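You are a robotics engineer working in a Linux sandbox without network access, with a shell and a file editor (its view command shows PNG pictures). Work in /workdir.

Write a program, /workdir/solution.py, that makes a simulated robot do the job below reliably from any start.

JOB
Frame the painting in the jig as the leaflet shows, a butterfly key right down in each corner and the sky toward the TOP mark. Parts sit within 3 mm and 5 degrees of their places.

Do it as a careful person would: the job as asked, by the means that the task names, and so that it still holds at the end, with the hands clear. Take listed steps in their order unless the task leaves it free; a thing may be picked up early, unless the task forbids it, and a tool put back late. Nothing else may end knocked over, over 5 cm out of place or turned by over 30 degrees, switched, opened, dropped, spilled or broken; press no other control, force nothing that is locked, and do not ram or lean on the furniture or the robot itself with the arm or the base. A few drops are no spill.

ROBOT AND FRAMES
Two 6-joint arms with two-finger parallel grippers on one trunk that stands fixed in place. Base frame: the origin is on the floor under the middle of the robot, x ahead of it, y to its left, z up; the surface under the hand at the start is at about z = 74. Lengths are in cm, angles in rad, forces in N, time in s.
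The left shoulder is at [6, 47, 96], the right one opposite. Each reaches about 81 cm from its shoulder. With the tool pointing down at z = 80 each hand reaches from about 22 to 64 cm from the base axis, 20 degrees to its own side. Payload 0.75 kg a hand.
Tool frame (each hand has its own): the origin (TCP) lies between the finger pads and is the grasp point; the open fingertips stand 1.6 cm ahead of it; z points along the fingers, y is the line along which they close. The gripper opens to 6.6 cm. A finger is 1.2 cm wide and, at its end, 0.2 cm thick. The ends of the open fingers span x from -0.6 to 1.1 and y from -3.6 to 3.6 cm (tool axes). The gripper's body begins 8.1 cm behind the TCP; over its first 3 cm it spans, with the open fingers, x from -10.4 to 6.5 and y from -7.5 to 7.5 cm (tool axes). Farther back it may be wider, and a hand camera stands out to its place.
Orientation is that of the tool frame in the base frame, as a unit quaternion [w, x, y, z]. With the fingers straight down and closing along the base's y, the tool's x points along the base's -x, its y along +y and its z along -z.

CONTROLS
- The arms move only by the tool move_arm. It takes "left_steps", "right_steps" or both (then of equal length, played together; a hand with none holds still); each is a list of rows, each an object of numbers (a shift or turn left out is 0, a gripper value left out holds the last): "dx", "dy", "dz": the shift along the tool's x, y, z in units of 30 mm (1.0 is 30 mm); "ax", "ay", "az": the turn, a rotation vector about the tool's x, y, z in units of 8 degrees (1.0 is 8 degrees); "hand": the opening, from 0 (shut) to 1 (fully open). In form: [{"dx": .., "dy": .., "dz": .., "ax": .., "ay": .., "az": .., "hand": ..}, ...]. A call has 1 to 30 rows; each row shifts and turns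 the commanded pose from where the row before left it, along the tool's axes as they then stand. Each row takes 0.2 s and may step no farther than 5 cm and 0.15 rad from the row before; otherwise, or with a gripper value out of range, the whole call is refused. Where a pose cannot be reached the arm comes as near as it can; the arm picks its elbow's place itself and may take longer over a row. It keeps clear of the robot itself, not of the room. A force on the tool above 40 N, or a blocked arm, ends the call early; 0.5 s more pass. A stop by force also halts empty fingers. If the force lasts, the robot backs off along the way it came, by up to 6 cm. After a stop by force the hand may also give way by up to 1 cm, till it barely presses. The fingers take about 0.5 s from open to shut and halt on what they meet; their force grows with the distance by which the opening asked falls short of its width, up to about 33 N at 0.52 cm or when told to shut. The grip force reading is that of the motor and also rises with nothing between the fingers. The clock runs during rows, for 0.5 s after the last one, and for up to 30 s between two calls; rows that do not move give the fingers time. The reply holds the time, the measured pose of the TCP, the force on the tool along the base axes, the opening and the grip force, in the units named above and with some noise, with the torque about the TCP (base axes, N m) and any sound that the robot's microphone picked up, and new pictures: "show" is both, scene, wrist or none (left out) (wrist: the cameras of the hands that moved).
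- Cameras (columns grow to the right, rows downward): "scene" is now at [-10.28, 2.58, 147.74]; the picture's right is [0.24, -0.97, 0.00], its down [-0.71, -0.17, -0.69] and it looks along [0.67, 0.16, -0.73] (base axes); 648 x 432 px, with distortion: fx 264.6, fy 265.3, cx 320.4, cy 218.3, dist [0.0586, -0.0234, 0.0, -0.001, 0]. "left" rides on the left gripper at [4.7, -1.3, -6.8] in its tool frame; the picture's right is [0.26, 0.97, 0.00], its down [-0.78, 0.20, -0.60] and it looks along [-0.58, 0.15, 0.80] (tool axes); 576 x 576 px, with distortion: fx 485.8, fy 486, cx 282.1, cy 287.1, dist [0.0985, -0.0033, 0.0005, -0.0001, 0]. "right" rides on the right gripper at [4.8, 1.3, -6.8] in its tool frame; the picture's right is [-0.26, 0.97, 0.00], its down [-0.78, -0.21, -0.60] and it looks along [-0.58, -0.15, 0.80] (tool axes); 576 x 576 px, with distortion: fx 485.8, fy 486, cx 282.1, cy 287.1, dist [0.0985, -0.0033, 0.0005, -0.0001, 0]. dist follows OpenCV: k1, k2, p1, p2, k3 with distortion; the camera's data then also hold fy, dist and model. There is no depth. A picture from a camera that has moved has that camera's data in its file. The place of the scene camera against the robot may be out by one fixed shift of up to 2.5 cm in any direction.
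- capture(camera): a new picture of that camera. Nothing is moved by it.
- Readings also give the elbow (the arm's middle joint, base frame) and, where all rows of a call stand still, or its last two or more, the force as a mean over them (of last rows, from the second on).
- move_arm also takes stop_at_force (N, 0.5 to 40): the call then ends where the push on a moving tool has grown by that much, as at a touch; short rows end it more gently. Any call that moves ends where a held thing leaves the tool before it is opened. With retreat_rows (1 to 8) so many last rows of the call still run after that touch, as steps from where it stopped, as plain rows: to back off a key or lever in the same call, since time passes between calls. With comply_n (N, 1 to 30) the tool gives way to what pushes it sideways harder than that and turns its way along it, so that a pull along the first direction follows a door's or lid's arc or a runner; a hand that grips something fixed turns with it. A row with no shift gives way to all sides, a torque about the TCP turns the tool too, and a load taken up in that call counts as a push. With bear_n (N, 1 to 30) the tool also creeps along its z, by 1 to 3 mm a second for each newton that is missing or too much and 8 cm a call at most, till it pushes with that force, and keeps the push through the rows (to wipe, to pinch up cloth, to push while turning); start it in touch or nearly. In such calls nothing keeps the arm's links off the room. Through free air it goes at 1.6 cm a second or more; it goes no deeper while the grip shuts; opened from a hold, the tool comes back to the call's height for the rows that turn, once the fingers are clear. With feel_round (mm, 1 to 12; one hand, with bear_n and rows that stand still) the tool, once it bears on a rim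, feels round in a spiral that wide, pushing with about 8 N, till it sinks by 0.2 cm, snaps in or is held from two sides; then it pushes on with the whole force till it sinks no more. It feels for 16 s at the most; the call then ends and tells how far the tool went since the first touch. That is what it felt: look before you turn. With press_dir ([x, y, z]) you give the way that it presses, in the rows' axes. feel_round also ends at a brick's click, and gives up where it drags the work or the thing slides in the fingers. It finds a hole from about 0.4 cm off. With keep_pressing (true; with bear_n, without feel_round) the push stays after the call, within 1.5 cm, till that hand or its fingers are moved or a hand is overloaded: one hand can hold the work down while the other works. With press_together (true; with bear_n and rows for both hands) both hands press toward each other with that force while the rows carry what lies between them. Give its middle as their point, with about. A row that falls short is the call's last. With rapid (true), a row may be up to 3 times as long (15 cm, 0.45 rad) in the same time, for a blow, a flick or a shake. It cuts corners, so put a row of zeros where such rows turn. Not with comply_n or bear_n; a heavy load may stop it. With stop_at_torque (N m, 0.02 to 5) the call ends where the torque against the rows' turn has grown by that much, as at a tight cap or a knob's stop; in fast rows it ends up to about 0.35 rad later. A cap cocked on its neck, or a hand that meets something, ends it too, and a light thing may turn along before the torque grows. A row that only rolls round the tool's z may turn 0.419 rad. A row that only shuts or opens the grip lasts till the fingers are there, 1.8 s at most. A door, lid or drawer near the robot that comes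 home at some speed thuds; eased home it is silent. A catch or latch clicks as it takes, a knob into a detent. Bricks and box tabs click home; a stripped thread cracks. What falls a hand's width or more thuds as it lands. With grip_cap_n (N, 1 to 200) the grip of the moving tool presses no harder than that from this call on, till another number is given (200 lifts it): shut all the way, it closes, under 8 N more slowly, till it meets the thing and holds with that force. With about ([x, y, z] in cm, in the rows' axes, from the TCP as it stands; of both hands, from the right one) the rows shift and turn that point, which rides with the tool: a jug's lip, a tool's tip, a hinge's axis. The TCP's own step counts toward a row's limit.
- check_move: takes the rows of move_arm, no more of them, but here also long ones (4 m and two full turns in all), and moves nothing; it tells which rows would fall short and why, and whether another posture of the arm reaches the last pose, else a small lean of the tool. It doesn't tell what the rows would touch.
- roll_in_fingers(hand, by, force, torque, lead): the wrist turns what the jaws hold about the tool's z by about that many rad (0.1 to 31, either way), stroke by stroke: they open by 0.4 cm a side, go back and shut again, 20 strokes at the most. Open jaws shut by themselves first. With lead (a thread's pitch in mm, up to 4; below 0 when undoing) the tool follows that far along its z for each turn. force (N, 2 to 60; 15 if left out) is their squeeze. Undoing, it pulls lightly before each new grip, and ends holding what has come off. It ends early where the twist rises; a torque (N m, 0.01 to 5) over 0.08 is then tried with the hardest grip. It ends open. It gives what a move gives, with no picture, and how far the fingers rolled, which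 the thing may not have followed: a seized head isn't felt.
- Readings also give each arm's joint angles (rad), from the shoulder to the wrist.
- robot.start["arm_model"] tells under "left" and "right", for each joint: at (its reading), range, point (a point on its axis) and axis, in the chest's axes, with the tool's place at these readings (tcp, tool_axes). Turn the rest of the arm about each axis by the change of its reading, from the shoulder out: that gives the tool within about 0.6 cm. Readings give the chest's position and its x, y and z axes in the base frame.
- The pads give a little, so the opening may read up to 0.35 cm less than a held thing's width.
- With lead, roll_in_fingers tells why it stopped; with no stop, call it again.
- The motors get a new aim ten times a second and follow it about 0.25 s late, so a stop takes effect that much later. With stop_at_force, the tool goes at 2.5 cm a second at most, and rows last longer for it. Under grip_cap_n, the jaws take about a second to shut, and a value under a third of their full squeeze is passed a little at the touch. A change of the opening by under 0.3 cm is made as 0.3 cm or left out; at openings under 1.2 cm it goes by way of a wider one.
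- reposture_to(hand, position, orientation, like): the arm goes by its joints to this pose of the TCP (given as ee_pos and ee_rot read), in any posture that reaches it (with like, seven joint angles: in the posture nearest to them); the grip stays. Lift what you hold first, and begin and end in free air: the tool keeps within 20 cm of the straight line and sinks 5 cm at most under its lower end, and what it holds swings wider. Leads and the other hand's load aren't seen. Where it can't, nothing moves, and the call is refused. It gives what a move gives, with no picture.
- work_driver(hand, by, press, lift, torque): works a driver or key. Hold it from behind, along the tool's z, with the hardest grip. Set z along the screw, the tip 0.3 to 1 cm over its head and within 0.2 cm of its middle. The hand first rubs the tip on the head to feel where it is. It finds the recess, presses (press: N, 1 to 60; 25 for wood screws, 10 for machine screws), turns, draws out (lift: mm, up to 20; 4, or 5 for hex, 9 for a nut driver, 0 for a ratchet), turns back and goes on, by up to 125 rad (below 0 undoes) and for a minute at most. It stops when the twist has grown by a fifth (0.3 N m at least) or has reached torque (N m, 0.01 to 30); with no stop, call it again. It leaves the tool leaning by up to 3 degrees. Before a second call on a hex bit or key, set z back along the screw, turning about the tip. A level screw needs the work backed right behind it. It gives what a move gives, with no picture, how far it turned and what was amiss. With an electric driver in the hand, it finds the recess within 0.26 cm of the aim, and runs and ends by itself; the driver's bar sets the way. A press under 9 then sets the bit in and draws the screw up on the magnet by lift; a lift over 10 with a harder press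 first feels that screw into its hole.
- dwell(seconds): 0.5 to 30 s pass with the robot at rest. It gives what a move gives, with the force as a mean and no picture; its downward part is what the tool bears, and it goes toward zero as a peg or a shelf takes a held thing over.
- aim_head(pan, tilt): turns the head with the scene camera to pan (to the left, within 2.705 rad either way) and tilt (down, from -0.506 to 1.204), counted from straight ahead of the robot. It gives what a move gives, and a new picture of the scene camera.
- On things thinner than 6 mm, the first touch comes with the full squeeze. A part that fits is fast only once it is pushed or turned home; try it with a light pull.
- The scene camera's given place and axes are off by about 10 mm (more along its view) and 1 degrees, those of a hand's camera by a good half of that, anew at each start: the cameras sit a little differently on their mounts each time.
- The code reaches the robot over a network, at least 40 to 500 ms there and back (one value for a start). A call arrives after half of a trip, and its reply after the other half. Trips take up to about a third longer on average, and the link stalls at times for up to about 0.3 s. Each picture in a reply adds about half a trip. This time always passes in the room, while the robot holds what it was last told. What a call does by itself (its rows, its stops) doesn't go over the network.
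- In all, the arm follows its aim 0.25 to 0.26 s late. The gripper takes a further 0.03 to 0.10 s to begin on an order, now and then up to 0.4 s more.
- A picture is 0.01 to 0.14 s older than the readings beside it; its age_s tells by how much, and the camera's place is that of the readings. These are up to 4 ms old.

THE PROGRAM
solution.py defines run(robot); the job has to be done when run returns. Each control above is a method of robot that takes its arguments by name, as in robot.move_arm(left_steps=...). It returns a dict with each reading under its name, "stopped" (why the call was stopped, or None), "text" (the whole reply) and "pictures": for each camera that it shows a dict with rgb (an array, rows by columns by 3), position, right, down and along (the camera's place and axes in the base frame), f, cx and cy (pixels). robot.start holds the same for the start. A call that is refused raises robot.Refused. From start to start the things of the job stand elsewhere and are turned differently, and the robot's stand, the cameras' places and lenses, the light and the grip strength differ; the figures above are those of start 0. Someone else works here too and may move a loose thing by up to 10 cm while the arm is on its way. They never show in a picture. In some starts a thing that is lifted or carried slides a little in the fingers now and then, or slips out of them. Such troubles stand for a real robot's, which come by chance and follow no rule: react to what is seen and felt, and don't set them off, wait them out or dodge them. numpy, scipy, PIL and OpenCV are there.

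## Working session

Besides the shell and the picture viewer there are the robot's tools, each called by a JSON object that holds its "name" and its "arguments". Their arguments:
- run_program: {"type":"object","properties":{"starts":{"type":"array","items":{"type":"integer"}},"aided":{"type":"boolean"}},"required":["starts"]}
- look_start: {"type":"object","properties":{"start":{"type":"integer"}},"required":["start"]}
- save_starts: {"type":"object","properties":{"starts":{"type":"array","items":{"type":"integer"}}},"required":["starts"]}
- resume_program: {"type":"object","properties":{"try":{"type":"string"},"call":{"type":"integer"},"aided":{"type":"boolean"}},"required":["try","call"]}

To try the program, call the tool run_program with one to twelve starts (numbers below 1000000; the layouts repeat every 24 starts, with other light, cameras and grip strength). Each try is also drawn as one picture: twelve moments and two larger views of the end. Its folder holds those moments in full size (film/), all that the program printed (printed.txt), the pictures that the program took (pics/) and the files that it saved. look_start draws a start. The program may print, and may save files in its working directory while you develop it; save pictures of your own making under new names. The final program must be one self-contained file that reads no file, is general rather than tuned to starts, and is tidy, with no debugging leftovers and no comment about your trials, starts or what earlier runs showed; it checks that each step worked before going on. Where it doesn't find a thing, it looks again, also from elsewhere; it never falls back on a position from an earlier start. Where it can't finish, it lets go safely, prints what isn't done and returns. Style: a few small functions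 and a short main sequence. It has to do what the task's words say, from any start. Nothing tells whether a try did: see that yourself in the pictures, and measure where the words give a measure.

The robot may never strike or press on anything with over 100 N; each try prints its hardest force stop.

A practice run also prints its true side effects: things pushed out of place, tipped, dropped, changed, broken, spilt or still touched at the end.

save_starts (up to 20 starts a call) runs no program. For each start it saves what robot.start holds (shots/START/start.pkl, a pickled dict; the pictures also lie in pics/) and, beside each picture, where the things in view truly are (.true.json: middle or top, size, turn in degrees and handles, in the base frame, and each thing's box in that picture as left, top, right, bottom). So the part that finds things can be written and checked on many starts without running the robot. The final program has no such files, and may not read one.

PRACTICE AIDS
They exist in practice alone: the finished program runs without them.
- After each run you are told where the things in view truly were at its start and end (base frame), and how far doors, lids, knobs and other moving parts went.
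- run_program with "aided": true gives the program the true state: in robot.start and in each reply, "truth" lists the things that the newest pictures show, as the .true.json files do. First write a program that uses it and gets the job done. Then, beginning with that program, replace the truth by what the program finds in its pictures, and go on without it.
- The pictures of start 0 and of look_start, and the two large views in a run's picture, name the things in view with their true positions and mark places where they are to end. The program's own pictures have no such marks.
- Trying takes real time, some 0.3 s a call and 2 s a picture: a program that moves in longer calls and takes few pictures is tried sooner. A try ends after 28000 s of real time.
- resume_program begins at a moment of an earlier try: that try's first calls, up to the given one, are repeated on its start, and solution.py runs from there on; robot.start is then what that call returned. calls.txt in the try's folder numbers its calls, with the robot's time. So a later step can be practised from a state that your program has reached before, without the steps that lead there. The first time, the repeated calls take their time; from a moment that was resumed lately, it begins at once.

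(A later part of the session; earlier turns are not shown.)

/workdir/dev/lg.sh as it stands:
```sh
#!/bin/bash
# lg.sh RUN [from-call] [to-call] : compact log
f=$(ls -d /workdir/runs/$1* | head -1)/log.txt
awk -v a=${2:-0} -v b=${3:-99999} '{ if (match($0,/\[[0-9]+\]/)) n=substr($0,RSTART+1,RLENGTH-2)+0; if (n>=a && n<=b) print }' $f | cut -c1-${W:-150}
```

{"name": "run_program", "arguments": {"starts": [115,116,117,118,119,120,122,134,135,137]}}

```text
start 115: the program ran to its end; ended at 1147 s after 466 calls; force stops 0; side effects: none; picture: runs/035_start115/film.png
truly, at the start (base frame, cm): walnut rail middle [34.7, -0.3, 74.9], turned -93.0 degrees; butterfly key middle [63.6, -16.8, 74.8], turned 103.0 degrees; walnut rail middle [37.0, 21.6, 74.9], turned 5.0 degrees; butterfly key middle [61.3, -25.8, 74.8], turned -78.0 degrees; walnut rail middle [40.2, 33.9, 74.9], turned -169.0 degrees; butterfly key middle [53.6, -32.6, 74.8], turned -63.0 degrees; walnut rail middle [57.9, 21.6, 74.9], turned -90.0 degrees; butterfly key middle [68.4, -28.1, 74.8], turned 106.0 degrees; barn panel middle [38.7, -35.9, 75.0], turned 59.0 degrees; spruce panel middle [42.2, -22.7, 75.0], turned 178.0 degrees; floor slat middle [40.7, 44.3, 74.7], turned -1.0 degrees; floor slat middle [40.7, 50.9, 74.7], turned 1.0 degrees; carrier end middle [56.0, 50.5, 81.5], turned -180.0 degrees; floor slat middle [40.7, 57.5, 74.7], turned 0.0 degrees; soccer ball middle [77.6, 33.1, 84.2], turned -104.0 degrees; blue bench tray middle [74.5, 35.2, 75.1], turned -97.0 degrees
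truly, at the end (base frame, cm): walnut rail middle [43.2, -2.1, 76.1], turned -90.0 degrees; butterfly key middle [42.6, 5.5, 76.6], turned -135.0 degrees; walnut rail middle [57.1, -2.1, 76.1], turned 90.0 degrees; butterfly key middle [57.7, 5.5, 76.6], turned 135.0 degrees; walnut rail middle [50.1, 4.8, 76.1], turned -180.0 degrees; butterfly key middle [57.7, -9.7, 76.6], turned -135.0 degrees; walnut rail middle [50.1, -9.0, 76.1], turned 0.0 degrees; butterfly key middle [42.5, -9.7, 76.6], turned 135.0 degrees; barn panel middle [50.1, 0.8, 77.0], turned -90.0 degrees; spruce panel middle [50.1, -5.1, 77.0], turned -90.0 degrees; floor slat middle [40.7, 50.9, 74.7], turned 1.0 degrees; floor slat middle [40.7, 44.3, 74.7], turned -1.0 degrees; floor slat middle [40.7, 57.5, 74.7], turned 0.0 degrees; bit holder middle [36.7, 65.5, 74.8], turned 0.0 degrees; handle key middle [38.1, 74.2, 77.3], turned 0.0 degrees; carrier end middle [56.0, 50.5, 81.5], turned -180.0 degrees
At the top right key: the key is not where it was

start 116: the program ran to its end; ended at 1470 s after 467 calls; force stops 0; side effects: none; picture: runs/035_start116/film.png
truly, at the start (base frame, cm): walnut rail middle [42.4, 13.6, 74.9], turned -3.0 degrees; butterfly key middle [52.6, -17.4, 74.8], turned 116.0 degrees; walnut rail middle [40.6, 25.8, 74.9], turned 39.0 degrees; butterfly key middle [68.5, -15.7, 74.8], turned -135.0 degrees; walnut rail middle [40.2, 38.0, 74.9], turned 178.0 degrees; butterfly key middle [68.5, -20.9, 74.8], turned -15.0 degrees; walnut rail middle [56.9, 26.7, 74.9], turned -90.0 degrees; butterfly key middle [73.9, -38.7, 74.8], turned 134.0 degrees; barn panel middle [35.3, -35.4, 75.0], turned -111.0 degrees; spruce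 panel middle [43.4, -21.0, 75.0], turned 116.0 degrees; floor slat middle [40.7, 44.3, 74.7], turned -1.0 degrees; floor slat middle [40.7, 50.9, 74.7], turned 1.0 degrees; carrier end middle [56.0, 50.5, 81.5], turned -180.0 degrees; floor slat middle [40.7, 57.5, 74.7], turned 0.0 degrees
truly, at the end (base frame, cm): walnut rail middle [43.2, -1.9, 76.1], turned -90.0 degrees; butterfly key middle [57.8, -9.7, 76.6], turned 44.0 degrees; walnut rail middle [57.1, -2.1, 76.1], turned 90.0 degrees; butterfly key middle [68.5, -15.7, 74.8], turned -135.0 degrees; walnut rail middle [50.2, -9.0, 76.1], turned 0.0 degrees; butterfly key middle [68.5, -20.9, 74.8], turned -15.0 degrees; walnut rail middle [50.2, 5.0, 76.1], turned 180.0 degrees; butterfly key middle [57.7, 5.6, 76.6], turned -45.0 degrees; barn panel middle [35.3, -35.4, 75.0], turned -111.0 degrees; spruce panel middle [43.4, -21.0, 75.0], turned 116.0 degrees; floor slat middle [40.7, 50.9, 74.7], turned 1.0 degrees; floor slat middle [40.7, 44.3, 74.7], turned -1.0 degrees; floor slat middle [40.7, 57.5, 74.7], turned 0.0 degrees; bit holder middle [36.7, 65.5, 74.8], turned 0.0 degrees; handle key middle [38.1, 74.2, 77.3], turned 0.0 degrees; carrier end middle [56.0, 50.5, 81.5], turned -180.0 degrees
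At the bottom right key: no key is to be had
At the bottom right key: no key is to be had
At the bottom right key: no key is to be had
Not done: bottom right key, bottom left key, barn panel, spruce panel

start 117: the program ran to its end; ended at 1624 s after 718 calls; force stops 0; side effects: none; picture: runs/035_start117/film.png
truly, at the start (base frame, cm): walnut rail middle [47.1, 14.6, 74.9], turned -6.0 degrees; butterfly key middle [53.6, -19.6, 74.8], turned 80.0 degrees; walnut rail middle [39.5, 26.7, 74.9], turned -14.0 degrees; butterfly key middle [57.4, -22.1, 74.8], turned 133.0 degrees; walnut rail middle [42.0, 36.1, 74.9], turned -4.0 degrees; butterfly key middle [50.5, -25.1, 74.8], turned -62.0 degrees; walnut rail middle [60.1, 29.9, 74.9], turned -112.0 degrees; barn panel middle [35.0, -33.5, 75.0], turned 136.0 degrees; spruce panel middle [37.9, -16.6, 75.0], turned -118.0 degrees; floor slat middle [40.7, 44.3, 74.7], turned -1.0 degrees; carrier end middle [56.0, 50.5, 81.5], turned -180.0 degrees; floor slat middle [40.7, 50.9, 74.7], turned 1.0 degrees; floor slat middle [40.7, 57.5, 74.7], turned 0.0 degrees; soccer ball middle [79.1, 42.2, 84.2], turned -104.0 degrees; bit holder middle [36.7, 65.5, 74.8], turned 0.0 degrees; blue bench tray middle [83.0, 39.0, 75.1], turned -92.0 degrees
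truly, at the end (base frame, cm): walnut rail middle [43.2, -1.9, 76.1], turned -90.0 degrees; butterfly key middle [57.8, 5.7, 76.6], turned -43.0 degrees; walnut rail middle [57.2, -1.9, 76.1], turned 90.0 degrees; butterfly key middle [57.7, -9.5, 76.6], turned -137.0 degrees; walnut rail middle [50.1, -8.9, 76.1], turned 0.0 degrees; butterfly key middle [42.5, -9.5, 76.6], turned -46.0 degrees; walnut rail middle [50.2, 5.0, 76.1], turned 180.0 degrees; butterfly key middle [42.6, 5.7, 76.6], turned 43.0 degrees; barn panel middle [50.2, 1.0, 77.0], turned -90.0 degrees; spruce panel middle [50.2, -4.9, 77.0], turned -90.0 degrees; floor slat middle [40.7, 50.9, 74.7], turned 1.0 degrees; floor slat middle [40.7, 44.3, 74.7], turned -1.0 degrees; floor slat middle [40.7, 57.5, 74.7], turned 0.0 degrees; bit holder middle [36.7, 65.5, 74.8], turned 0.0 degrees; handle key middle [38.1, 74.2, 77.3], turned 0.0 degrees; carrier end middle [56.0, 50.5, 81.5], turned -180.0 degrees
At the top right key: the key is not where it was put
At the top right key: the grip on the key failed
At the top right key: the key is not where it was
At the top right key: the key is not where it was
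At the top left key: the left hand cannot reach there
At the bottom right key: the key is not where it was put
At the left rail: a rail in the jig has been shifted

start 118: the program ran to its end; ended at 1703 s after 724 calls; force stops 0; side effects: none; picture: runs/035_start118/film.png
truly, at the start (base frame, cm): walnut rail middle [59.3, 28.1, 74.9], turned -92.0 degrees; butterfly key middle [56.7, -17.8, 74.8], turned 80.0 degrees; walnut rail middle [34.1, 19.4, 74.9], turned -31.0 degrees; butterfly key middle [54.2, -26.4, 74.8], turned 142.0 degrees; walnut rail middle [33.1, 32.2, 74.9], turned 8.0 degrees; butterfly key middle [45.2, -23.6, 74.8], turned 177.0 degrees; walnut rail middle [50.2, 22.0, 74.9], turned -97.0 degrees; butterfly key middle [48.7, -39.9, 74.8], turned -104.0 degrees; barn panel middle [64.1, -31.7, 75.0], turned -179.0 degrees; spruce panel middle [37.0, -22.1, 75.0], turned -4.0 degrees; floor slat middle [35.7, 44.3, 74.7], turned -1.0 degrees; carrier end middle [51.0, 50.5, 81.5], turned -180.0 degrees; floor slat middle [35.7, 50.9, 74.7], turned 1.0 degrees; floor slat middle [35.7, 57.5, 74.7], turned 0.0 degrees; soccer ball middle [74.0, 43.0, 84.2], turned -128.0 degrees
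truly, at the end (base frame, cm): walnut rail middle [45.2, -9.0, 76.1], turned 0.0 degrees; butterfly key middle [52.7, 5.6, 76.6], turned -45.0 degrees; walnut rail middle [52.1, -2.0, 76.1], turned 91.0 degrees; butterfly key middle [37.6, -9.7, 76.6], turned -44.0 degrees; walnut rail middle [45.2, 4.9, 76.1], turned -180.0 degrees; butterfly key middle [52.8, -9.6, 76.6], turned 45.0 degrees; walnut rail middle [38.2, -2.1, 76.1], turned -90.0 degrees; butterfly key middle [37.6, 5.5, 76.6], turned 47.0 degrees; barn panel middle [45.2, 0.9, 77.0], turned -90.0 degrees; spruce panel middle [45.2, -5.1, 77.0], turned -89.0 degrees; floor slat middle [35.7, 50.9, 74.7], turned 1.0 degrees; floor slat middle [35.7, 44.3, 74.7], turned -1.0 degrees; floor slat middle [35.7, 57.5, 74.7], turned 0.0 degrees; bit holder middle [31.7, 65.5, 74.8], turned 0.0 degrees; carrier end middle [51.0, 50.5, 81.5], turned -180.0 degrees; handle key middle [33.1, 74.2, 77.3], turned 0.0 degrees
At the right rail: the rail slipped out
At the top left key: the key slipped out
At the top left key: the right hand cannot reach there
At the top left key: the key slipped out
At the spruce panel: the spruce panel slipped out

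start 119: the program ran to its end; ended at 1728 s after 750 calls; force stops 0; side effects: none; picture: runs/035_start119/film.png
truly, at the start (base frame, cm): walnut rail middle [43.1, 14.4, 74.9], turned 172.0 degrees; butterfly key middle [65.1, -19.2, 74.8], turned -92.0 degrees; walnut rail middle [49.7, 22.5, 74.9], turned -5.0 degrees; butterfly key middle [69.2, -24.4, 74.8], turned 152.0 degrees; walnut rail middle [46.0, 30.6, 74.9], turned 1.0 degrees; butterfly key middle [63.9, -34.6, 74.8], turned -36.0 degrees; walnut rail middle [66.9, 25.1, 74.9], turned -91.0 degrees; butterfly key middle [57.4, -30.8, 74.8], turned 87.0 degrees; barn panel middle [39.6, -29.5, 75.0], turned -27.0 degrees; spruce panel middle [37.7, -5.9, 75.0], turned 171.0 degrees; floor slat middle [45.7, 44.3, 74.7], turned -1.0 degrees; floor slat middle [45.7, 50.9, 74.7], turned 1.0 degrees; carrier end middle [61.0, 50.5, 81.5], turned -180.0 degrees; floor slat middle [45.7, 57.5, 74.7], turned 0.0 degrees; soccer ball middle [82.5, 43.6, 84.2], turned -91.0 degrees
truly, at the end (base frame, cm): walnut rail middle [62.2, -1.9, 76.1], turned 90.0 degrees; butterfly key middle [47.6, -9.5, 76.6], turned -47.0 degrees; walnut rail middle [48.3, -1.9, 76.1], turned -90.0 degrees; butterfly key middle [47.7, 5.7, 76.6], turned 45.0 degrees; walnut rail middle [55.3, 5.0, 76.1], turned -180.0 degrees; butterfly key middle [62.8, -9.5, 76.6], turned 46.0 degrees; walnut rail middle [55.2, -8.9, 76.1], turned 0.0 degrees; butterfly key middle [62.8, 5.7, 76.6], turned 135.0 degrees; barn panel middle [55.3, 1.2, 77.0], turned -90.0 degrees; spruce panel middle [55.2, -4.9, 77.0], turned -90.0 degrees; floor slat middle [45.7, 50.9, 74.7], turned 1.0 degrees;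 floor slat middle [45.7, 44.3, 74.7], turned -1.0 degrees; floor slat middle [45.7, 57.5, 74.7], turned 0.0 degrees; bit holder middle [41.7, 65.5, 74.8], turned 0.0 degrees; handle key middle [43.1, 74.2, 77.3], turned 0.0 degrees; carrier end middle [61.0, 50.5, 81.5], turned -180.0 degrees
At the bottom rail: the rail is not where it was
At the top left key: the left hand cannot reach there
At the bottom left key: the right hand cannot reach there
At the bottom left key: the key slipped out

start 120: the program ran to its end; ended at 1263 s after 525 calls; force stops 0; side effects: none; picture: runs/035_start120/film.png
truly, at the start (base frame, cm): walnut rail middle [42.6, 14.7, 74.9], turned 0.0 degrees; butterfly key middle [67.1, -17.8, 74.8], turned -158.0 degrees; walnut rail middle [45.8, 22.2, 74.9], turned 8.0 degrees; butterfly key middle [67.2, -22.9, 74.8], turned -89.0 degrees; walnut rail middle [43.6, 33.9, 74.9], turned 155.0 degrees; butterfly key middle [62.4, -32.1, 74.8], turned -107.0 degrees; walnut rail middle [62.1, 29.5, 74.9], turned -85.0 degrees; butterfly key middle [51.7, -38.0, 74.8], turned -20.0 degrees; barn panel middle [43.3, -30.9, 75.0], turned -162.0 degrees; spruce panel middle [49.5, -17.6, 75.0], turned -101.0 degrees; floor slat middle [45.7, 44.3, 74.7], turned -1.0 degrees; floor slat middle [45.7, 50.9, 74.7], turned 1.0 degrees; carrier end middle [61.0, 50.5, 81.5], turned -180.0 degrees; floor slat middle [45.7, 57.5, 74.7], turned 0.0 degrees; soccer ball middle [81.6, 41.2, 84.2], turned -104.0 degrees
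truly, at the end (base frame, cm): walnut rail middle [48.2, -2.1, 76.1], turned -90.0 degrees; walnut rail middle [55.1, 4.9, 76.1], turned -180.0 degrees; butterfly key middle [47.5, 5.5, 76.6], turned 46.0 degrees; walnut rail middle [62.1, -2.1, 76.1], turned 90.0 degrees; walnut rail middle [55.1, -9.0, 76.1], turned 0.0 degrees; barn panel middle [55.1, 0.9, 77.0], turned -90.0 degrees; spruce panel middle [55.1, -5.0, 77.0], turned -90.0 degrees; floor slat middle [45.7, 50.9, 74.7], turned 1.0 degrees; floor slat middle [45.7, 44.3, 74.7], turned -1.0 degrees; floor slat middle [45.7, 57.5, 74.7], turned 0.0 degrees; bit holder middle [41.7, 65.5, 74.8], turned 0.0 degrees; handle key middle [43.1, 74.2, 77.3], turned 0.0 degrees; carrier end middle [61.0, 50.5, 81.5], turned -180.0 degrees; slotted stand middle [40.7, 80.6, 74.9], turned -90.0 degrees; carrier divider middle [38.3, 83.0, 76.4], turned 0.0 degrees; carrier divider middle [43.1, 83.0, 76.4], turned 0.0 degrees

start 122: the program ran to its end; ended at 1418 s after 542 calls; force stops 0; side effects: none; picture: runs/035_start122/film.png
truly, at the start (base frame, cm): walnut rail middle [34.4, 13.8, 74.9], turned 10.0 degrees; butterfly key middle [48.4, -22.1, 74.8], turned -46.0 degrees; walnut rail middle [40.2, 22.4, 74.9], turned -5.0 degrees; butterfly key middle [52.6, -17.3, 74.8], turned 32.0 degrees; walnut rail middle [39.9, 33.9, 74.9], turned -10.0 degrees; butterfly key middle [59.7, -29.1, 74.8], turned -69.0 degrees; walnut rail middle [59.2, 23.3, 74.9], turned 100.0 degrees; butterfly key middle [53.6, -39.0, 74.8], turned 116.0 degrees; barn panel middle [46.3, -30.6, 75.0], turned 95.0 degrees; spruce panel middle [33.0, -1.3, 75.0], turned -5.0 degrees; floor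 slat middle [40.7, 44.3, 74.7], turned -1.0 degrees; carrier end middle [56.0, 50.5, 81.5], turned -180.0 degrees; floor slat middle [40.7, 50.9, 74.7], turned 1.0 degrees; floor slat middle [40.7, 57.5, 74.7], turned 0.0 degrees
truly, at the end (base frame, cm): walnut rail middle [50.3, -8.9, 76.1], turned 0.0 degrees; butterfly key middle [57.9, -9.6, 76.6], turned -132.0 degrees; walnut rail middle [57.2, -1.9, 76.1], turned 90.0 degrees; butterfly key middle [42.7, -9.5, 76.6], turned -46.0 degrees; walnut rail middle [43.3, -1.9, 76.1], turned -90.0 degrees; butterfly key middle [57.9, 5.6, 76.6], turned 135.0 degrees; walnut rail middle [50.3, 5.0, 76.1], turned 180.0 degrees; butterfly key middle [42.7, 5.7, 76.6], turned 44.0 degrees; barn panel middle [50.4, 1.1, 77.0], turned -90.0 degrees; spruce panel middle [50.3, -4.9, 77.0], turned -90.0 degrees; floor slat middle [40.7, 50.9, 74.7], turned 1.0 degrees; floor slat middle [40.7, 44.3, 74.7], turned -1.0 degrees; floor slat middle [40.7, 57.5, 74.7], turned 0.0 degrees; bit holder middle [36.7, 65.5, 74.8], turned 0.0 degrees; handle key middle [38.1, 74.2, 77.3], turned 0.0 degrees; carrier end middle [56.0, 50.5, 81.5], turned -180.0 degrees
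At the top left key: the key is not where it was

start 134: the program ran to its end; ended at 1630 s after 760 calls; force stops 3, the hardest at 49 N; side effects: none; picture: runs/035_start134/film.png
truly, at the start (base frame, cm): walnut rail middle [35.6, 19.2, 74.9], turned 141.0 degrees; butterfly key middle [66.0, -14.8, 74.8], turned 116.0 degrees; walnut rail middle [41.4, 37.1, 74.9], turned 3.0 degrees; butterfly key middle [64.1, -20.9, 74.8], turned 80.0 degrees; walnut rail middle [41.7, 30.5, 74.9], turned -1.0 degrees; butterfly key middle [56.5, -19.1, 74.8], turned 151.0 degrees; walnut rail middle [56.0, 16.6, 74.9], turned -142.0 degrees; butterfly key middle [76.5, -36.4, 74.8], turned -33.0 degrees; barn panel middle [48.9, -31.9, 75.0], turned -100.0 degrees; spruce panel middle [41.0, -21.6, 75.0], turned -69.0 degrees; floor slat middle [40.7, 44.3, 74.7], turned -1.0 degrees; floor slat middle [40.7, 50.9, 74.7], turned 1.0 degrees; carrier end middle [56.0, 50.5, 81.5], turned -180.0 degrees; floor slat middle [40.7, 57.5, 74.7], turned 0.0 degrees; bit holder middle [36.7, 65.5, 74.8], turned 0.0 degrees
truly, at the end (base frame, cm): walnut rail middle [57.8, 25.4, 74.9], turned -85.0 degrees; butterfly key middle [66.0, -14.8, 74.8], turned 116.0 degrees; walnut rail middle [44.2, 15.3, 74.9], turned 16.0 degrees; butterfly key middle [64.1, -20.9, 74.8], turned 80.0 degrees; walnut rail middle [57.1, -2.0, 76.1], turned 91.0 degrees; butterfly key middle [56.5, -19.1, 74.8], turned 151.0 degrees; walnut rail middle [48.4, -3.2, 76.1], turned 104.0 degrees; butterfly key middle [76.5, -36.4, 74.8], turned -33.0 degrees; barn panel middle [48.9, -31.9, 75.0], turned -100.0 degrees; spruce panel middle [41.0, -21.6, 75.0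], turned -69.0 degrees; floor slat middle [40.7, 50.9, 74.7], turned 1.0 degrees; floor slat middle [40.9, 44.3, 74.7], turned -1.0 degrees; floor slat middle [40.7, 57.5, 74.7], turned 0.0 degrees; bit holder middle [36.7, 65.5, 74.8], turned 0.0 degrees; handle key middle [38.1, 74.2, 77.3], turned 0.0 degrees; carrier end middle [56.0, 50.5, 81.5], turned -180.0 degrees
truly, parts that move: third grey pliers jaw turns from 0 (shut) to 28 (open) degrees: 14.9 at the start, 14.9 to 14.9 on the way, 14.9 at the end
At the top rail: a rail in the jig has been shifted
At the bottom rail: the rail cannot be lined up
At the bottom rail: the left arm was stopped: stopped in row 6 (left hand): the force on the tool passed its limit at 46 N (the readings are from after the stop); the commanded pose is now the measured one
At the bottom rail: the left arm was stopped: stopped in row 7 (left hand): the force on the tool passed its limit at 44 N (the readings are from after the stop); the commanded pose is now the measured one
At the bottom rail: the left hand cannot reach there
At the bottom rail: the left hand cannot reach there
At the bottom rail: the left hand cannot reach there
At the bottom rail: the left hand cannot reach there
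At the bottom rail: the left arm was stopped: stopped in row 5 (left hand): the force on the tool passed its limit at 49 N (the readings are from after the stop); the commanded pose is now the measured one
At the bottom rail: the left hand cannot reach there
At the bottom rail: the rail slipped out
At the bottom rail: the grip on the rail failed
At the bottom rail: the rail is not where it was
At the bottom rail: the rail slipped out
At the bottom rail: the grip on the rail failed
At the bottom rail: the grip on the rail failed
At the bottom rail: the grip on the rail failed
At the bottom rail: the rail is not where it was
At the bottom rail: the rail does not go in
At the bottom rail: the rail does not go in
At the bottom rail: the rail does not go in
At the bottom rail: the rail does not go in
At the bottom rail: the rail does not go in
At the bottom rail: the rail does not go in
Not done: bottom rail, left rail, right rail, top right key, top left key, bottom right key, bottom left key, barn panel, spruce panel

start 135: the program ran to its end; ended at 1048 s after 483 calls; force stops 0; side effects: none; picture: runs/035_start135/film.png
truly, at the start (base frame, cm): walnut rail middle [33.8, 18.5, 74.9], turned -1.0 degrees; butterfly key middle [54.1, -15.0, 74.8], turned 127.0 degrees; walnut rail middle [34.4, 26.9, 74.9], turned -9.0 degrees; butterfly key middle [51.8, -22.9, 74.8], turned 166.0 degrees; walnut rail middle [42.7, 35.0, 74.9], turned -179.0 degrees; butterfly key middle [60.1, -25.6, 74.8], turned 66.0 degrees; walnut rail middle [35.6, 42.8, 74.9], turned -4.0 degrees; butterfly key middle [65.8, -23.9, 74.8], turned 168.0 degrees; barn panel middle [37.0, -27.1, 75.0], turned 49.0 degrees; spruce panel middle [38.4, -14.4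, 75.0], turned -94.0 degrees; floor slat middle [35.7, 49.3, 74.7], turned -1.0 degrees; floor slat middle [35.7, 55.9, 74.7], turned 1.0 degrees; carrier end middle [51.0, 55.5, 81.5], turned -180.0 degrees; floor slat middle [35.7, 62.5, 74.7], turned 0.0 degrees; soccer ball middle [65.9, 51.0, 84.2], turned -112.0 degrees
truly, at the end (base frame, cm): walnut rail middle [52.2, 3.1, 76.1], turned 90.0 degrees; butterfly key middle [37.6, -4.5, 76.6], turned -46.0 degrees; walnut rail middle [38.3, 3.1, 76.1], turned -90.0 degrees; butterfly key middle [52.8, 10.7, 76.6], turned -45.0 degrees; walnut rail middle [45.2, 10.0, 76.1], turned 180.0 degrees; butterfly key middle [52.8, -4.5, 76.6], turned 45.0 degrees; walnut rail middle [45.2, -3.9, 76.1], turned 0.0 degrees; butterfly key middle [37.7, 10.7, 76.6], turned -135.0 degrees; barn panel middle [45.2, 6.2, 77.0], turned -90.0 degrees; spruce panel middle [45.2, 0.0, 77.0], turned -90.0 degrees; floor slat middle [35.7, 49.3, 74.7], turned -1.0 degrees; floor slat middle [35.7, 55.9, 74.7], turned 1.0 degrees; floor slat middle [35.7, 62.5, 74.7], turned 0.0 degrees; carrier end middle [51.0, 55.5, 81.5], turned -180.0 degrees; bit holder middle [31.7, 70.5, 74.8], turned 0.0 degrees; handle key middle [33.1, 79.2, 77.3], turned 0.0 degrees
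At the bottom right key: the key is not where it was

start 137: the program ran to its end; ended at 1452 s after 556 calls; force stops 0; side effects: none; picture: runs/035_start137/film.png
truly, at the start (base frame, cm): walnut rail middle [33.1, 20.0, 74.9], turned -7.0 degrees; butterfly key middle [51.1, -11.5, 74.8], turned -134.0 degrees; walnut rail middle [36.5, 27.7, 74.9], turned 0.0 degrees; butterfly key middle [56.7, -17.1, 74.8], turned -103.0 degrees; walnut rail middle [44.9, 38.9, 74.9], turned -5.0 degrees; butterfly key middle [50.3, -18.1, 74.8], turned 110.0 degrees; walnut rail middle [53.9, 23.9, 74.9], turned 86.0 degrees; butterfly key middle [68.1, -29.9, 74.8], turned 154.0 degrees; barn panel middle [50.9, -27.6, 75.0], turned 107.0 degrees; spruce panel middle [37.4, -14.9, 75.0], turned -83.0 degrees; floor slat middle [35.7, 49.3, 74.7], turned -1.0 degrees; carrier end middle [51.0, 55.5, 81.5], turned -180.0 degrees; floor slat middle [35.7, 55.9, 74.7], turned 1.0 degrees; soccer ball middle [72.6, 45.0, 84.2], turned -131.0 degrees; floor slat middle [35.7, 62.5, 74.7], turned 0.0 degrees
truly, at the end (base frame, cm): walnut rail middle [45.2, 10.0, 76.1], turned -180.0 degrees; walnut rail middle [52.2, 3.1, 76.1], turned 90.0 degrees; butterfly key middle [37.6, -4.5, 76.6], turned 135.0 degrees; walnut rail middle [45.2, -4.0, 76.1], turned 0.0 degrees; walnut rail middle [38.2, 3.1, 76.1], turned -90.0 degrees; butterfly key middle [37.6, 10.6, 76.6], turned 45.0 degrees; barn panel middle [45.2, 6.1, 77.0], turned -90.0 degrees; spruce panel middle [45.2, 0.0, 77.0], turned -90.0 degrees; floor slat middle [35.7, 49.3, 74.7], turned -1.0 degrees; floor slat middle [35.7, 55.9, 74.7], turned 1.0 degrees; floor slat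 middle [35.7, 62.5, 74.7], turned 0.0 degrees; bit holder middle [31.7, 70.5, 74.8], turned 0.0 degrees; carrier end middle [51.0, 55.5, 81.5], turned -180.0 degrees; handle key middle [33.1, 79.2, 77.3], turned 0.0 degrees; slotted stand middle [30.7, 85.6, 74.9], turned -90.0 degrees
truly, parts that move: third grey pliers jaw turns from 0 (shut) to 28 (open) degrees: 13.3 at the start, 13.3 to 13.3 on the way, 13.3 at the end
```

```bash
cd /workdir; ls; ls runs | tail -30; wc -l src/*; cat dev/v.sh
```

```text
__pycache__
dev
pics
runs
shots
solution.py
src
start0
032_start75
032_start76
032_start77
032_start78
032_start79
032_start80
032_start81
032_start82
032_start83
033_start100
033_start107
033_start108
033_start109
033_start110
033_start111
033_start112
033_start113
033_start114
033_start97
034_start113
035_start115
035_start116
035_start117
035_start118
035_start119
035_start120
035_start122
035_start134
035_start135
035_start137
    80 src/a_geometry.py
   169 src/b_shapes.py
   221 src/c_vision.py
    66 src/d_kinematics.py
    90 src/e_finding.py
   291 src/f_arm.py
    70 src/g_maps.py
   333 src/h_bench.py
   304 src/i_plan.py
   243 src/j_search.py
   284 src/k_skills.py
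    91 src/z_main.py
  2242 total
#!/bin/bash
# v.sh RUN from to [extra grep]: brief log
W=${W:-165}; /workdir/dev/lg.sh $1 $2 $3 | grep "####\|pick \|put \|STOP\|TROUBLE\|misfit\|push_rail\|SOUND\|INJECT\|find_fallen\|review\|press \|Error${4:+\|$4}" | sed 's/^ *//; s/  */ /g' | cut -c1-$W
```

```bash
cd /workdir; cat src/h_bench.py
```

```text
# ---------------------------------------------------------------- the job and what is known of it

SEEN, GLIMPSED = 0.35, 1.5  # how far off a loose part may be when a hand camera, or only the head, has seen it

# Where a part goes, in the jig's frame; its offsets from there at the last look and when it is let go;
# how far beside that way it may be; the rails that it rests on.
Place = namedtuple("Place", "name kind pose way slack rails")


def rail_place(name, quarter):
    along_blocks, between_mitres = [(0, -0.02, 1.05), (0, -0.07, 0)], [(0, -0.36, 2.0), (0, 0.03, 0)]
    return Place(name, RAILS, turn(2, quarter * np.pi / 2) @ shift(y=-HALF),
                 along_blocks if quarter % 2 else between_mitres, 0.13, ())


def key_place(name, angle, *rails):
    pose = turn(2, angle * DEG) @ planar(HALF * np.sqrt(2) - SOCKET_FROM_TIP, 0, SOCKET_FLOOR, np.pi / 2)
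    return Place(name, KEYS, pose, [(0, 0, 1.37), (0, 0, 0.55)], 0.08, rails)


def straight_down(place):
    """The same place, reached without any care for what is next to it."""
    return place._replace(way=np.outer((1, 0), place.pose[2, :3]), slack=0.5)


TOP, BOTTOM, LEFT, RIGHT = FRAME = (rail_place("top rail", 1), rail_place("bottom rail", 3),
                                    rail_place("left rail", 2), rail_place("right rail", 0))
SOCKETS = (key_place("top right key", -45, TOP, RIGHT), key_place("top left key", 45, TOP, LEFT),
           key_place("bottom right key", -135, BOTTOM, RIGHT), key_place("bottom left key", 135, BOTTOM, LEFT))
PLACES = [*FRAME, *SOCKETS,
          Place("barn panel", BARNS, shift(0, 3, LEDGE_TOP), [(0, 0, 1.2), (0, 0, 0.1)], 0.13, FRAME),
          Place("spruce panel", SPRUCES, shift(0, -3, LEDGE_TOP), [(0, -0.03, 1.2), (0, 0.02, 0.65)], 0.13, FRAME)]


class Part:
    """A rail, key or panel. `doubt` is how far off its pose may be."""

    def __init__(self, kind, pose, doubt):
        self.kind, self.shape, self.pose, self.doubt = kind, kind.shape, pose, doubt
        self.misfits = 0  # how often it has been found not to sit right

    def middle(self):
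        return carry(self.pose, self.shape.middle)

    def spun(self, angle):
        """Its pose after a turn about the upright through its middle."""
        return screw(np.r_[0, 0, 0, 0, 0, angle], self.middle()) @ self.pose

    def on_table(self):
        return np.allclose(self.pose, self.shape.resting(self.pose, TABLE), atol=1e-3)

    def play(self, doubt, rise=0.0):
        """Twists by which it may lie elsewhere on its floor, or be lifted off it."""
        half = self.shape.size / 2
        turns = 0.6 * np.array([rise, rise, doubt]) / np.maximum(half[[1, 0, 0]], (1.1, 1.1, 2.5))
        return wobble(planar(*self.middle(), yaw_of(self.pose)), [doubt, doubt, rise], turns)


class Bench:
    """The arms, the jig, the parts and what else stands about."""

    def __init__(self, robot):
        self.robot = robot
        self.arms = [Arm(robot, "left"), Arm(robot, "right")]
        self.jig, self.extent, self.head_fix = None, np.zeros(GRID.shape[:2], bool), np.eye(4)
        self.obstacles = np.full(GRID.shape[:2], TABLE + 16, np.float32)
        self.loose, self.fitted = [], {}
        self.lost_at, self.fallen, self.key_fell, self.setbacks = np.zeros(3), [], False, Counter()

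    def fixed(self):
        return [self.jig, *self.fitted.values()] if self.jig else []

    def bodies(self, without=None):
        return [body for body in self.fixed() + self.loose if body is not without]

    def unfilled(self):
        return [place for place in PLACES if place.name not in self.fitted]

    def missing(self, kind):
        """How many parts of a kind are not accounted for."""
        known = [*self.fitted.values(), *(part for part in self.loose if part.doubt <= SEEN)]
        return sum(place.kind is kind for place in PLACES) - sum(part.kind is kind for part in known)

    def known(self, without=None):
        return [body for body in self.bodies(without) if getattr(body, "doubt", 0) <= SEEN]

    def lose(self, part):
        """Keep of a part only where it last was. If that was not on the table, it may have fallen anyhow."""
        self.lost_at = part.middle()
        self.loose = [other for other in self.loose if other is not part]
        self.fitted = {name: other for name, other in self.fitted.items() if other is not part}
        if part.on_table():
            self.loose.append(Part(part.kind, part.pose, GLIMPSED))
        else:
            self.fallen.append(part)
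            self.key_fell |= part.kind is KEYS

    def goal(self, place):
        """Where a part belongs, given how the jig and the rails under it lie."""
        frames = [self.fitted[rail.name].pose @ inv(rail.pose) for rail in place.rails] or [self.jig.pose]
        return flattened(np.mean(frames, axis=0), self.jig.pose[2, 3]) @ place.pose

    def room(self, without=None):
        """Height maps with a tight, an easy and a wide margin round everything.

        The head overrates low things, so the tight map takes them to be no higher than the parts.
        """
        low = cv2.erode(np.minimum(self.obstacles, TABLE + 2), disc(0.5 / CELL))
        least = np.where(self.extent & (self.obstacles < TABLE + 8), low, self.obstacles)
        return [cv2.dilate(raised(floor, self.bodies(without)), disc(margin / CELL))
                for floor, margin in ((least, 0.25), (self.obstacles, 0.75), (self.obstacles, 2))]


def overlaps(part, bodies, share=0.1):
    """Whether more than a share of a part, seen from above, lies over one of some bodies."""
    middle = part.shape.middle
    inside = np.concatenate([middle + size * (part.shape.points[::3] - middle) for size in (0.3, 0.6, 0.8)])
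    inside = carry(part.pose, inside)
    for body in bodies:
        inside[:, 2] = carry(body.pose, body.shape.solids[0].mean(0))[2]
        if (body.shape.gap(carry(inv(body.pose), inside)) < 0).mean() > share:
            return True
    return False


def clearance(part, bodies):
    """How far a part is from the nearest of some bodies or the table; below zero where it reaches into one."""
    points = carry(part.pose, part.shape.points)
    return min(points[:, 2].min() - TABLE, *(b.shape.gap(carry(inv(b.pose), points)).min() for b in bodies))


def flattened(pose, z):
    return planar(pose[0, 3], pose[1, 3], z, yaw_of(pose))


def apart(a, b):
    return norm(a[:2, 3] - b[:2, 3])


# ---------------------------------------------------------------- looking with a hand

MATCH = 0.42  # least score of a true match


def matches(fit, least=MATCH):
    return fit.score > least and fit.count >= 20


def in_sight(picture, body, border=4):
    """The share of a body that lies within a picture."""
    return picture.shows(picture.project(carry(body.pose, body.shape.points)), border).mean()


def in_hand(arm):
    if arm.held:
        arm.held.pose = arm.tool() @ arm.grip
    return [arm.held] if arm.held else []


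def check_grip(arm, picture):
    """Measure how the held part sits in the fingers: about as it was taken, unless it has slid."""
    tool, best = arm.tool(), None
    job = picture, [Body(arm.held.shape, tool @ arm.taken)], fingers(tool, arm.gap)
    for play, rock in ((1, 2.5 if arm.held.kind is KEYS else 1), (4, 4), (10, 7)):
        modes = wobble(tool @ shift(TIP[0], 0, 1.2), [0.1 * play, 0.06, 0.08 * play],
                       np.array([rock, 1.5 * play, rock]) * DEG)
        fit = align([job], modes)
        if matches(fit, best.score + 0.05 if best else MATCH):
            best, arm.grip = fit, inv(tool) @ fit.motion @ job[1][0].pose
            arm.taken = arm.grip if play > 1 else arm.taken
        if fit.score > 0.65:
            break


def expect(bench, arm, picture, part):
    """Match a part that should lie in the jig, and give it up if a good view shows nothing like it there."""
    fit = align([(picture, [part], bench.bodies(part) + in_hand(arm))], part.play(0.12))
    if picture.anchored and fit.count > 120 and fit.score < 0.31:
        bench.lose(part)
        raise Trouble(f"a {part.kind.name} in the jig has been shifted")
    return fit


def check_hand(bench, arm, picture):
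    """Measure where the hand is from the jig and what is in it, and then how the rails have shifted."""
    fit = align([(picture, bench.fixed(), bench.loose + in_hand(arm))], arm.modes())
    picture.anchored = matches(fit, 0.36) and fit.count >= 40
    if not picture.anchored:
        return
    rails = [part for part in bench.fitted.values() if part.kind is RAILS and in_sight(picture, part) > 0.08]
    arm.learn(picture, fit, wobble(arm.tool(), 0.15, 0.5 * DEG) if rails else STILL)
    for body, play in [(bench.jig, STILL)] * bool(rails) + [(rail, rail.play(0.12)) for rail in rails]:
        fit = align([(picture, [body], bench.bodies(body) + in_hand(arm))], np.r_[arm.modes(), play])
        if matches(fit) and fit.count > 60:
            arm.learn(picture, fit, play)
    for rail in rails:
        fit = expect(bench, arm, picture, rail)
        if matches(fit) and fit.count > 60:
            rail.pose = fit.motion @ rail.pose


def stands_out(picture, body, others):
    """Whether a picture shows a body in a warmer colour than the table, and no timber round about it."""
    colours = against_table(picture)
    warmth, free = colours[..., 0] - colours[..., 2], picture.clear & ~picture.silhouette(others, 3)
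    around = picture.silhouette([body], 12) & ~picture.silhouette([body], 5) & free
    return (np.median(warmth[picture.silhouette([body]) & picture.clear]) > 0.03
            and (warmth[around] > 0.14).sum() <= 0.25 * around.sum())


def pale_on_rails(bench, picture, least=1.6):
    """Mask of the pixels that should show a fitted rail, but are much paler than most of those."""
    rails = picture.silhouette([part for part in bench.fitted.values() if part.kind is RAILS]) & picture.clear
    light = picture.smooth.mean(-1)
    return rails & (light > least * np.median(light[rails])) if rails.any() else rails


def is_socket(bench, picture, key):
    """Whether what looks like a key is only the dark socket of its shape."""
    rails = [part for part in bench.fitted.values() if part.kind is RAILS]
    both = picture.silhouette([key]) & picture.silhouette(rails) & picture.clear
    return both.sum() > 200 and pale_on_rails(bench, picture, 1.3)[both].mean() < 0.25


def check_in_jig(bench, picture, part, floor, doubt):
    """Measure how a part lies in the jig: flat on its floor, unless the picture clearly tells otherwise."""
    def attempt(guess, rise):
        fit = align([(picture, [guess], bench.bodies(part))], guess.play(doubt, rise))
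        return fit, Body(part.shape, fit.motion @ guess.pose)

    fit, found = attempt(Part(part.kind, flattened(part.pose, floor), SEEN), 0)
    other, askew = attempt(part, 0.08 if part.kind is KEYS else 0.3)
    lift = (carry(askew.pose, part.shape.corners) - part.shape.corners)[:, 2].max() - floor
    if other.score > fit.score + 0.05 and (lift > 0.17 or not matches(fit, 0.5)):
        fit, found = other, askew
    if not (picture.anchored and matches(fit)):
        return False
    if part.kind is KEYS and (fit.score < 0.5 or is_socket(bench, picture, found)):
        return False
    part.pose = found.pose
    return True


def name_panel(picture, part):
    """Give a panel the motif and the way up that its colours show."""
    colours, mixes = against_table(picture), RANDOM.dirichlet(np.full(4, 0.5), 300)

    def agreement(kind, pose):
        total = 0
        for colour, weight, outline in kind.patches:
            pixels = picture.project(carry(pose, mixes @ level(outline, PANEL_HEIGHT)))
            u, v = pixels[picture.shows(pixels)].round().astype(int).T
            total += weight * likeness(colours[v, u], colour).sum()
        return total

    ways = itertools.product((BARNS, SPRUCES), (part.pose, part.pose @ turn(2, np.pi)))
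    part.kind, part.pose = max(ways, key=lambda way: agreement(*way))


def unexplained(bench, picture):
    """Mask of the pixels that show neither edges of known things, nor known keys, nor the jig's bolts and label."""
    known, drawn = bench.known(), np.zeros(picture.rgb.shape[:2], np.uint8)
    u, v = picture.project(Outline(picture, known, [], np.eye(4)).points).round().astype(int).T
    drawn[v, u] = 1
    covered = picture.silhouette([Body(TRIMMINGS, bench.jig.pose), *(b for b in known if b.shape is KEY)], 3)
    return ~covered & (cv2.dilate(drawn, disc(3)) == 0)


def is_fallen_key(bench, picture, key):
    """Whether a key that is matched at a socket is pale, and one elsewhere has edges that nothing known has."""
    if any(norm((carry(bench.jig.pose, place.pose[:3, 3]) - key.middle())[:2]) < 1 for place in SOCKETS):
        return not is_socket(bench, picture, key)
    outline = Outline(picture, [key], bench.known(), np.eye(4))
    pixels = picture.project(outline.points)
    offsets, strengths = outline.edges(pixels, 1.5)
    return np.mean(strengths * np.exp(-offsets ** 2) * picture.shows(pixels, mask=unexplained(bench, picture))) > 0.35


def is_new_part(bench, picture, part, found, fit, flat):
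    """Whether a first match is beyond doubt: it rests on enough edges, takes up free room, and has its colour."""
    if (fit.score - 0.3) * np.sqrt(fit.count) < 2.3 or lookup(bench.obstacles, found.middle()) > TABLE + 9:
        return False
    if flat:
        return (not overlaps(found, bench.known(part))
                and (part.kind is not KEYS or fit.score > 0.6 or stands_out(picture, found, bench.bodies(part))))
    return -0.4 < clearance(found, bench.known(part)) < 0.6 and (part.kind is not KEYS or is_fallen_key(bench, picture, found))


OVERTURNED = shift(z=KEY_HEIGHT) @ turn(0, np.pi)


def check_part(bench, arm, picture, part, guesses=None, flat=True):
    """Measure where a loose part lies, starting from some guesses. The table tells the hand's height too."""
    flat, new = flat and part.on_table(), part.doubt > SEEN
    rise = 0 if flat else 0.25 * part.doubt * np.sqrt(part.shape.size[0])

    def attempt(pose):
        guess = Part(part.kind, pose, part.doubt)
        fit = align([(picture, [guess], bench.bodies(part))], np.r_[arm.modes(), guess.play(part.doubt, rise)])
        return fit, Part(part.kind, fit.motion @ pose, part.doubt)

    fit, found = max(map(attempt, guesses or [part.pose]), key=lambda pair: pair[0].score * (pair[0].count >= 45))
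    if part.kind is KEYS and (bench.key_fell or found.pose[2, 2] < 0.9):
        other = attempt(inv(fit.motion) @ found.pose @ OVERTURNED)
        if other[0].score > fit.score + 0.02:
            fit, found = other
    if fit.score < (0.52 if flat and new else 0.47) or fit.count < 45:
        return False
    if new and not is_new_part(bench, picture, part, found, fit, flat):
        return False
    if flat:
        seen, guess = inv(picture.pose) @ found.pose, Part(part.kind, inv(fit.motion) @ found.pose, SEEN)
        arm.learn(picture, fit, guess.play(2 * part.doubt, 0.02))
        found.pose = picture.pose @ seen
    resting = part.shape.resting(found.pose, TABLE)
    lift = np.abs(carry(found.pose - resting, part.shape.corners)[:, 2]).max()
    part.pose, part.doubt = resting if flat or lift < 0.5 else found.pose, SEEN
    if new and part.shape is PANEL:
        name_panel(picture, part)
    return True


def observe(bench, arm):
    """Take a picture with a hand and learn from it how that hand and its load stand."""
    picture = arm.look()
    if arm.held:
        check_grip(arm, picture)
    picture.blank(fingers(arm.tool(), arm.gap) + in_hand(arm))
    check_hand(bench, arm, picture)
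    in_hand(arm)
    return picture
```

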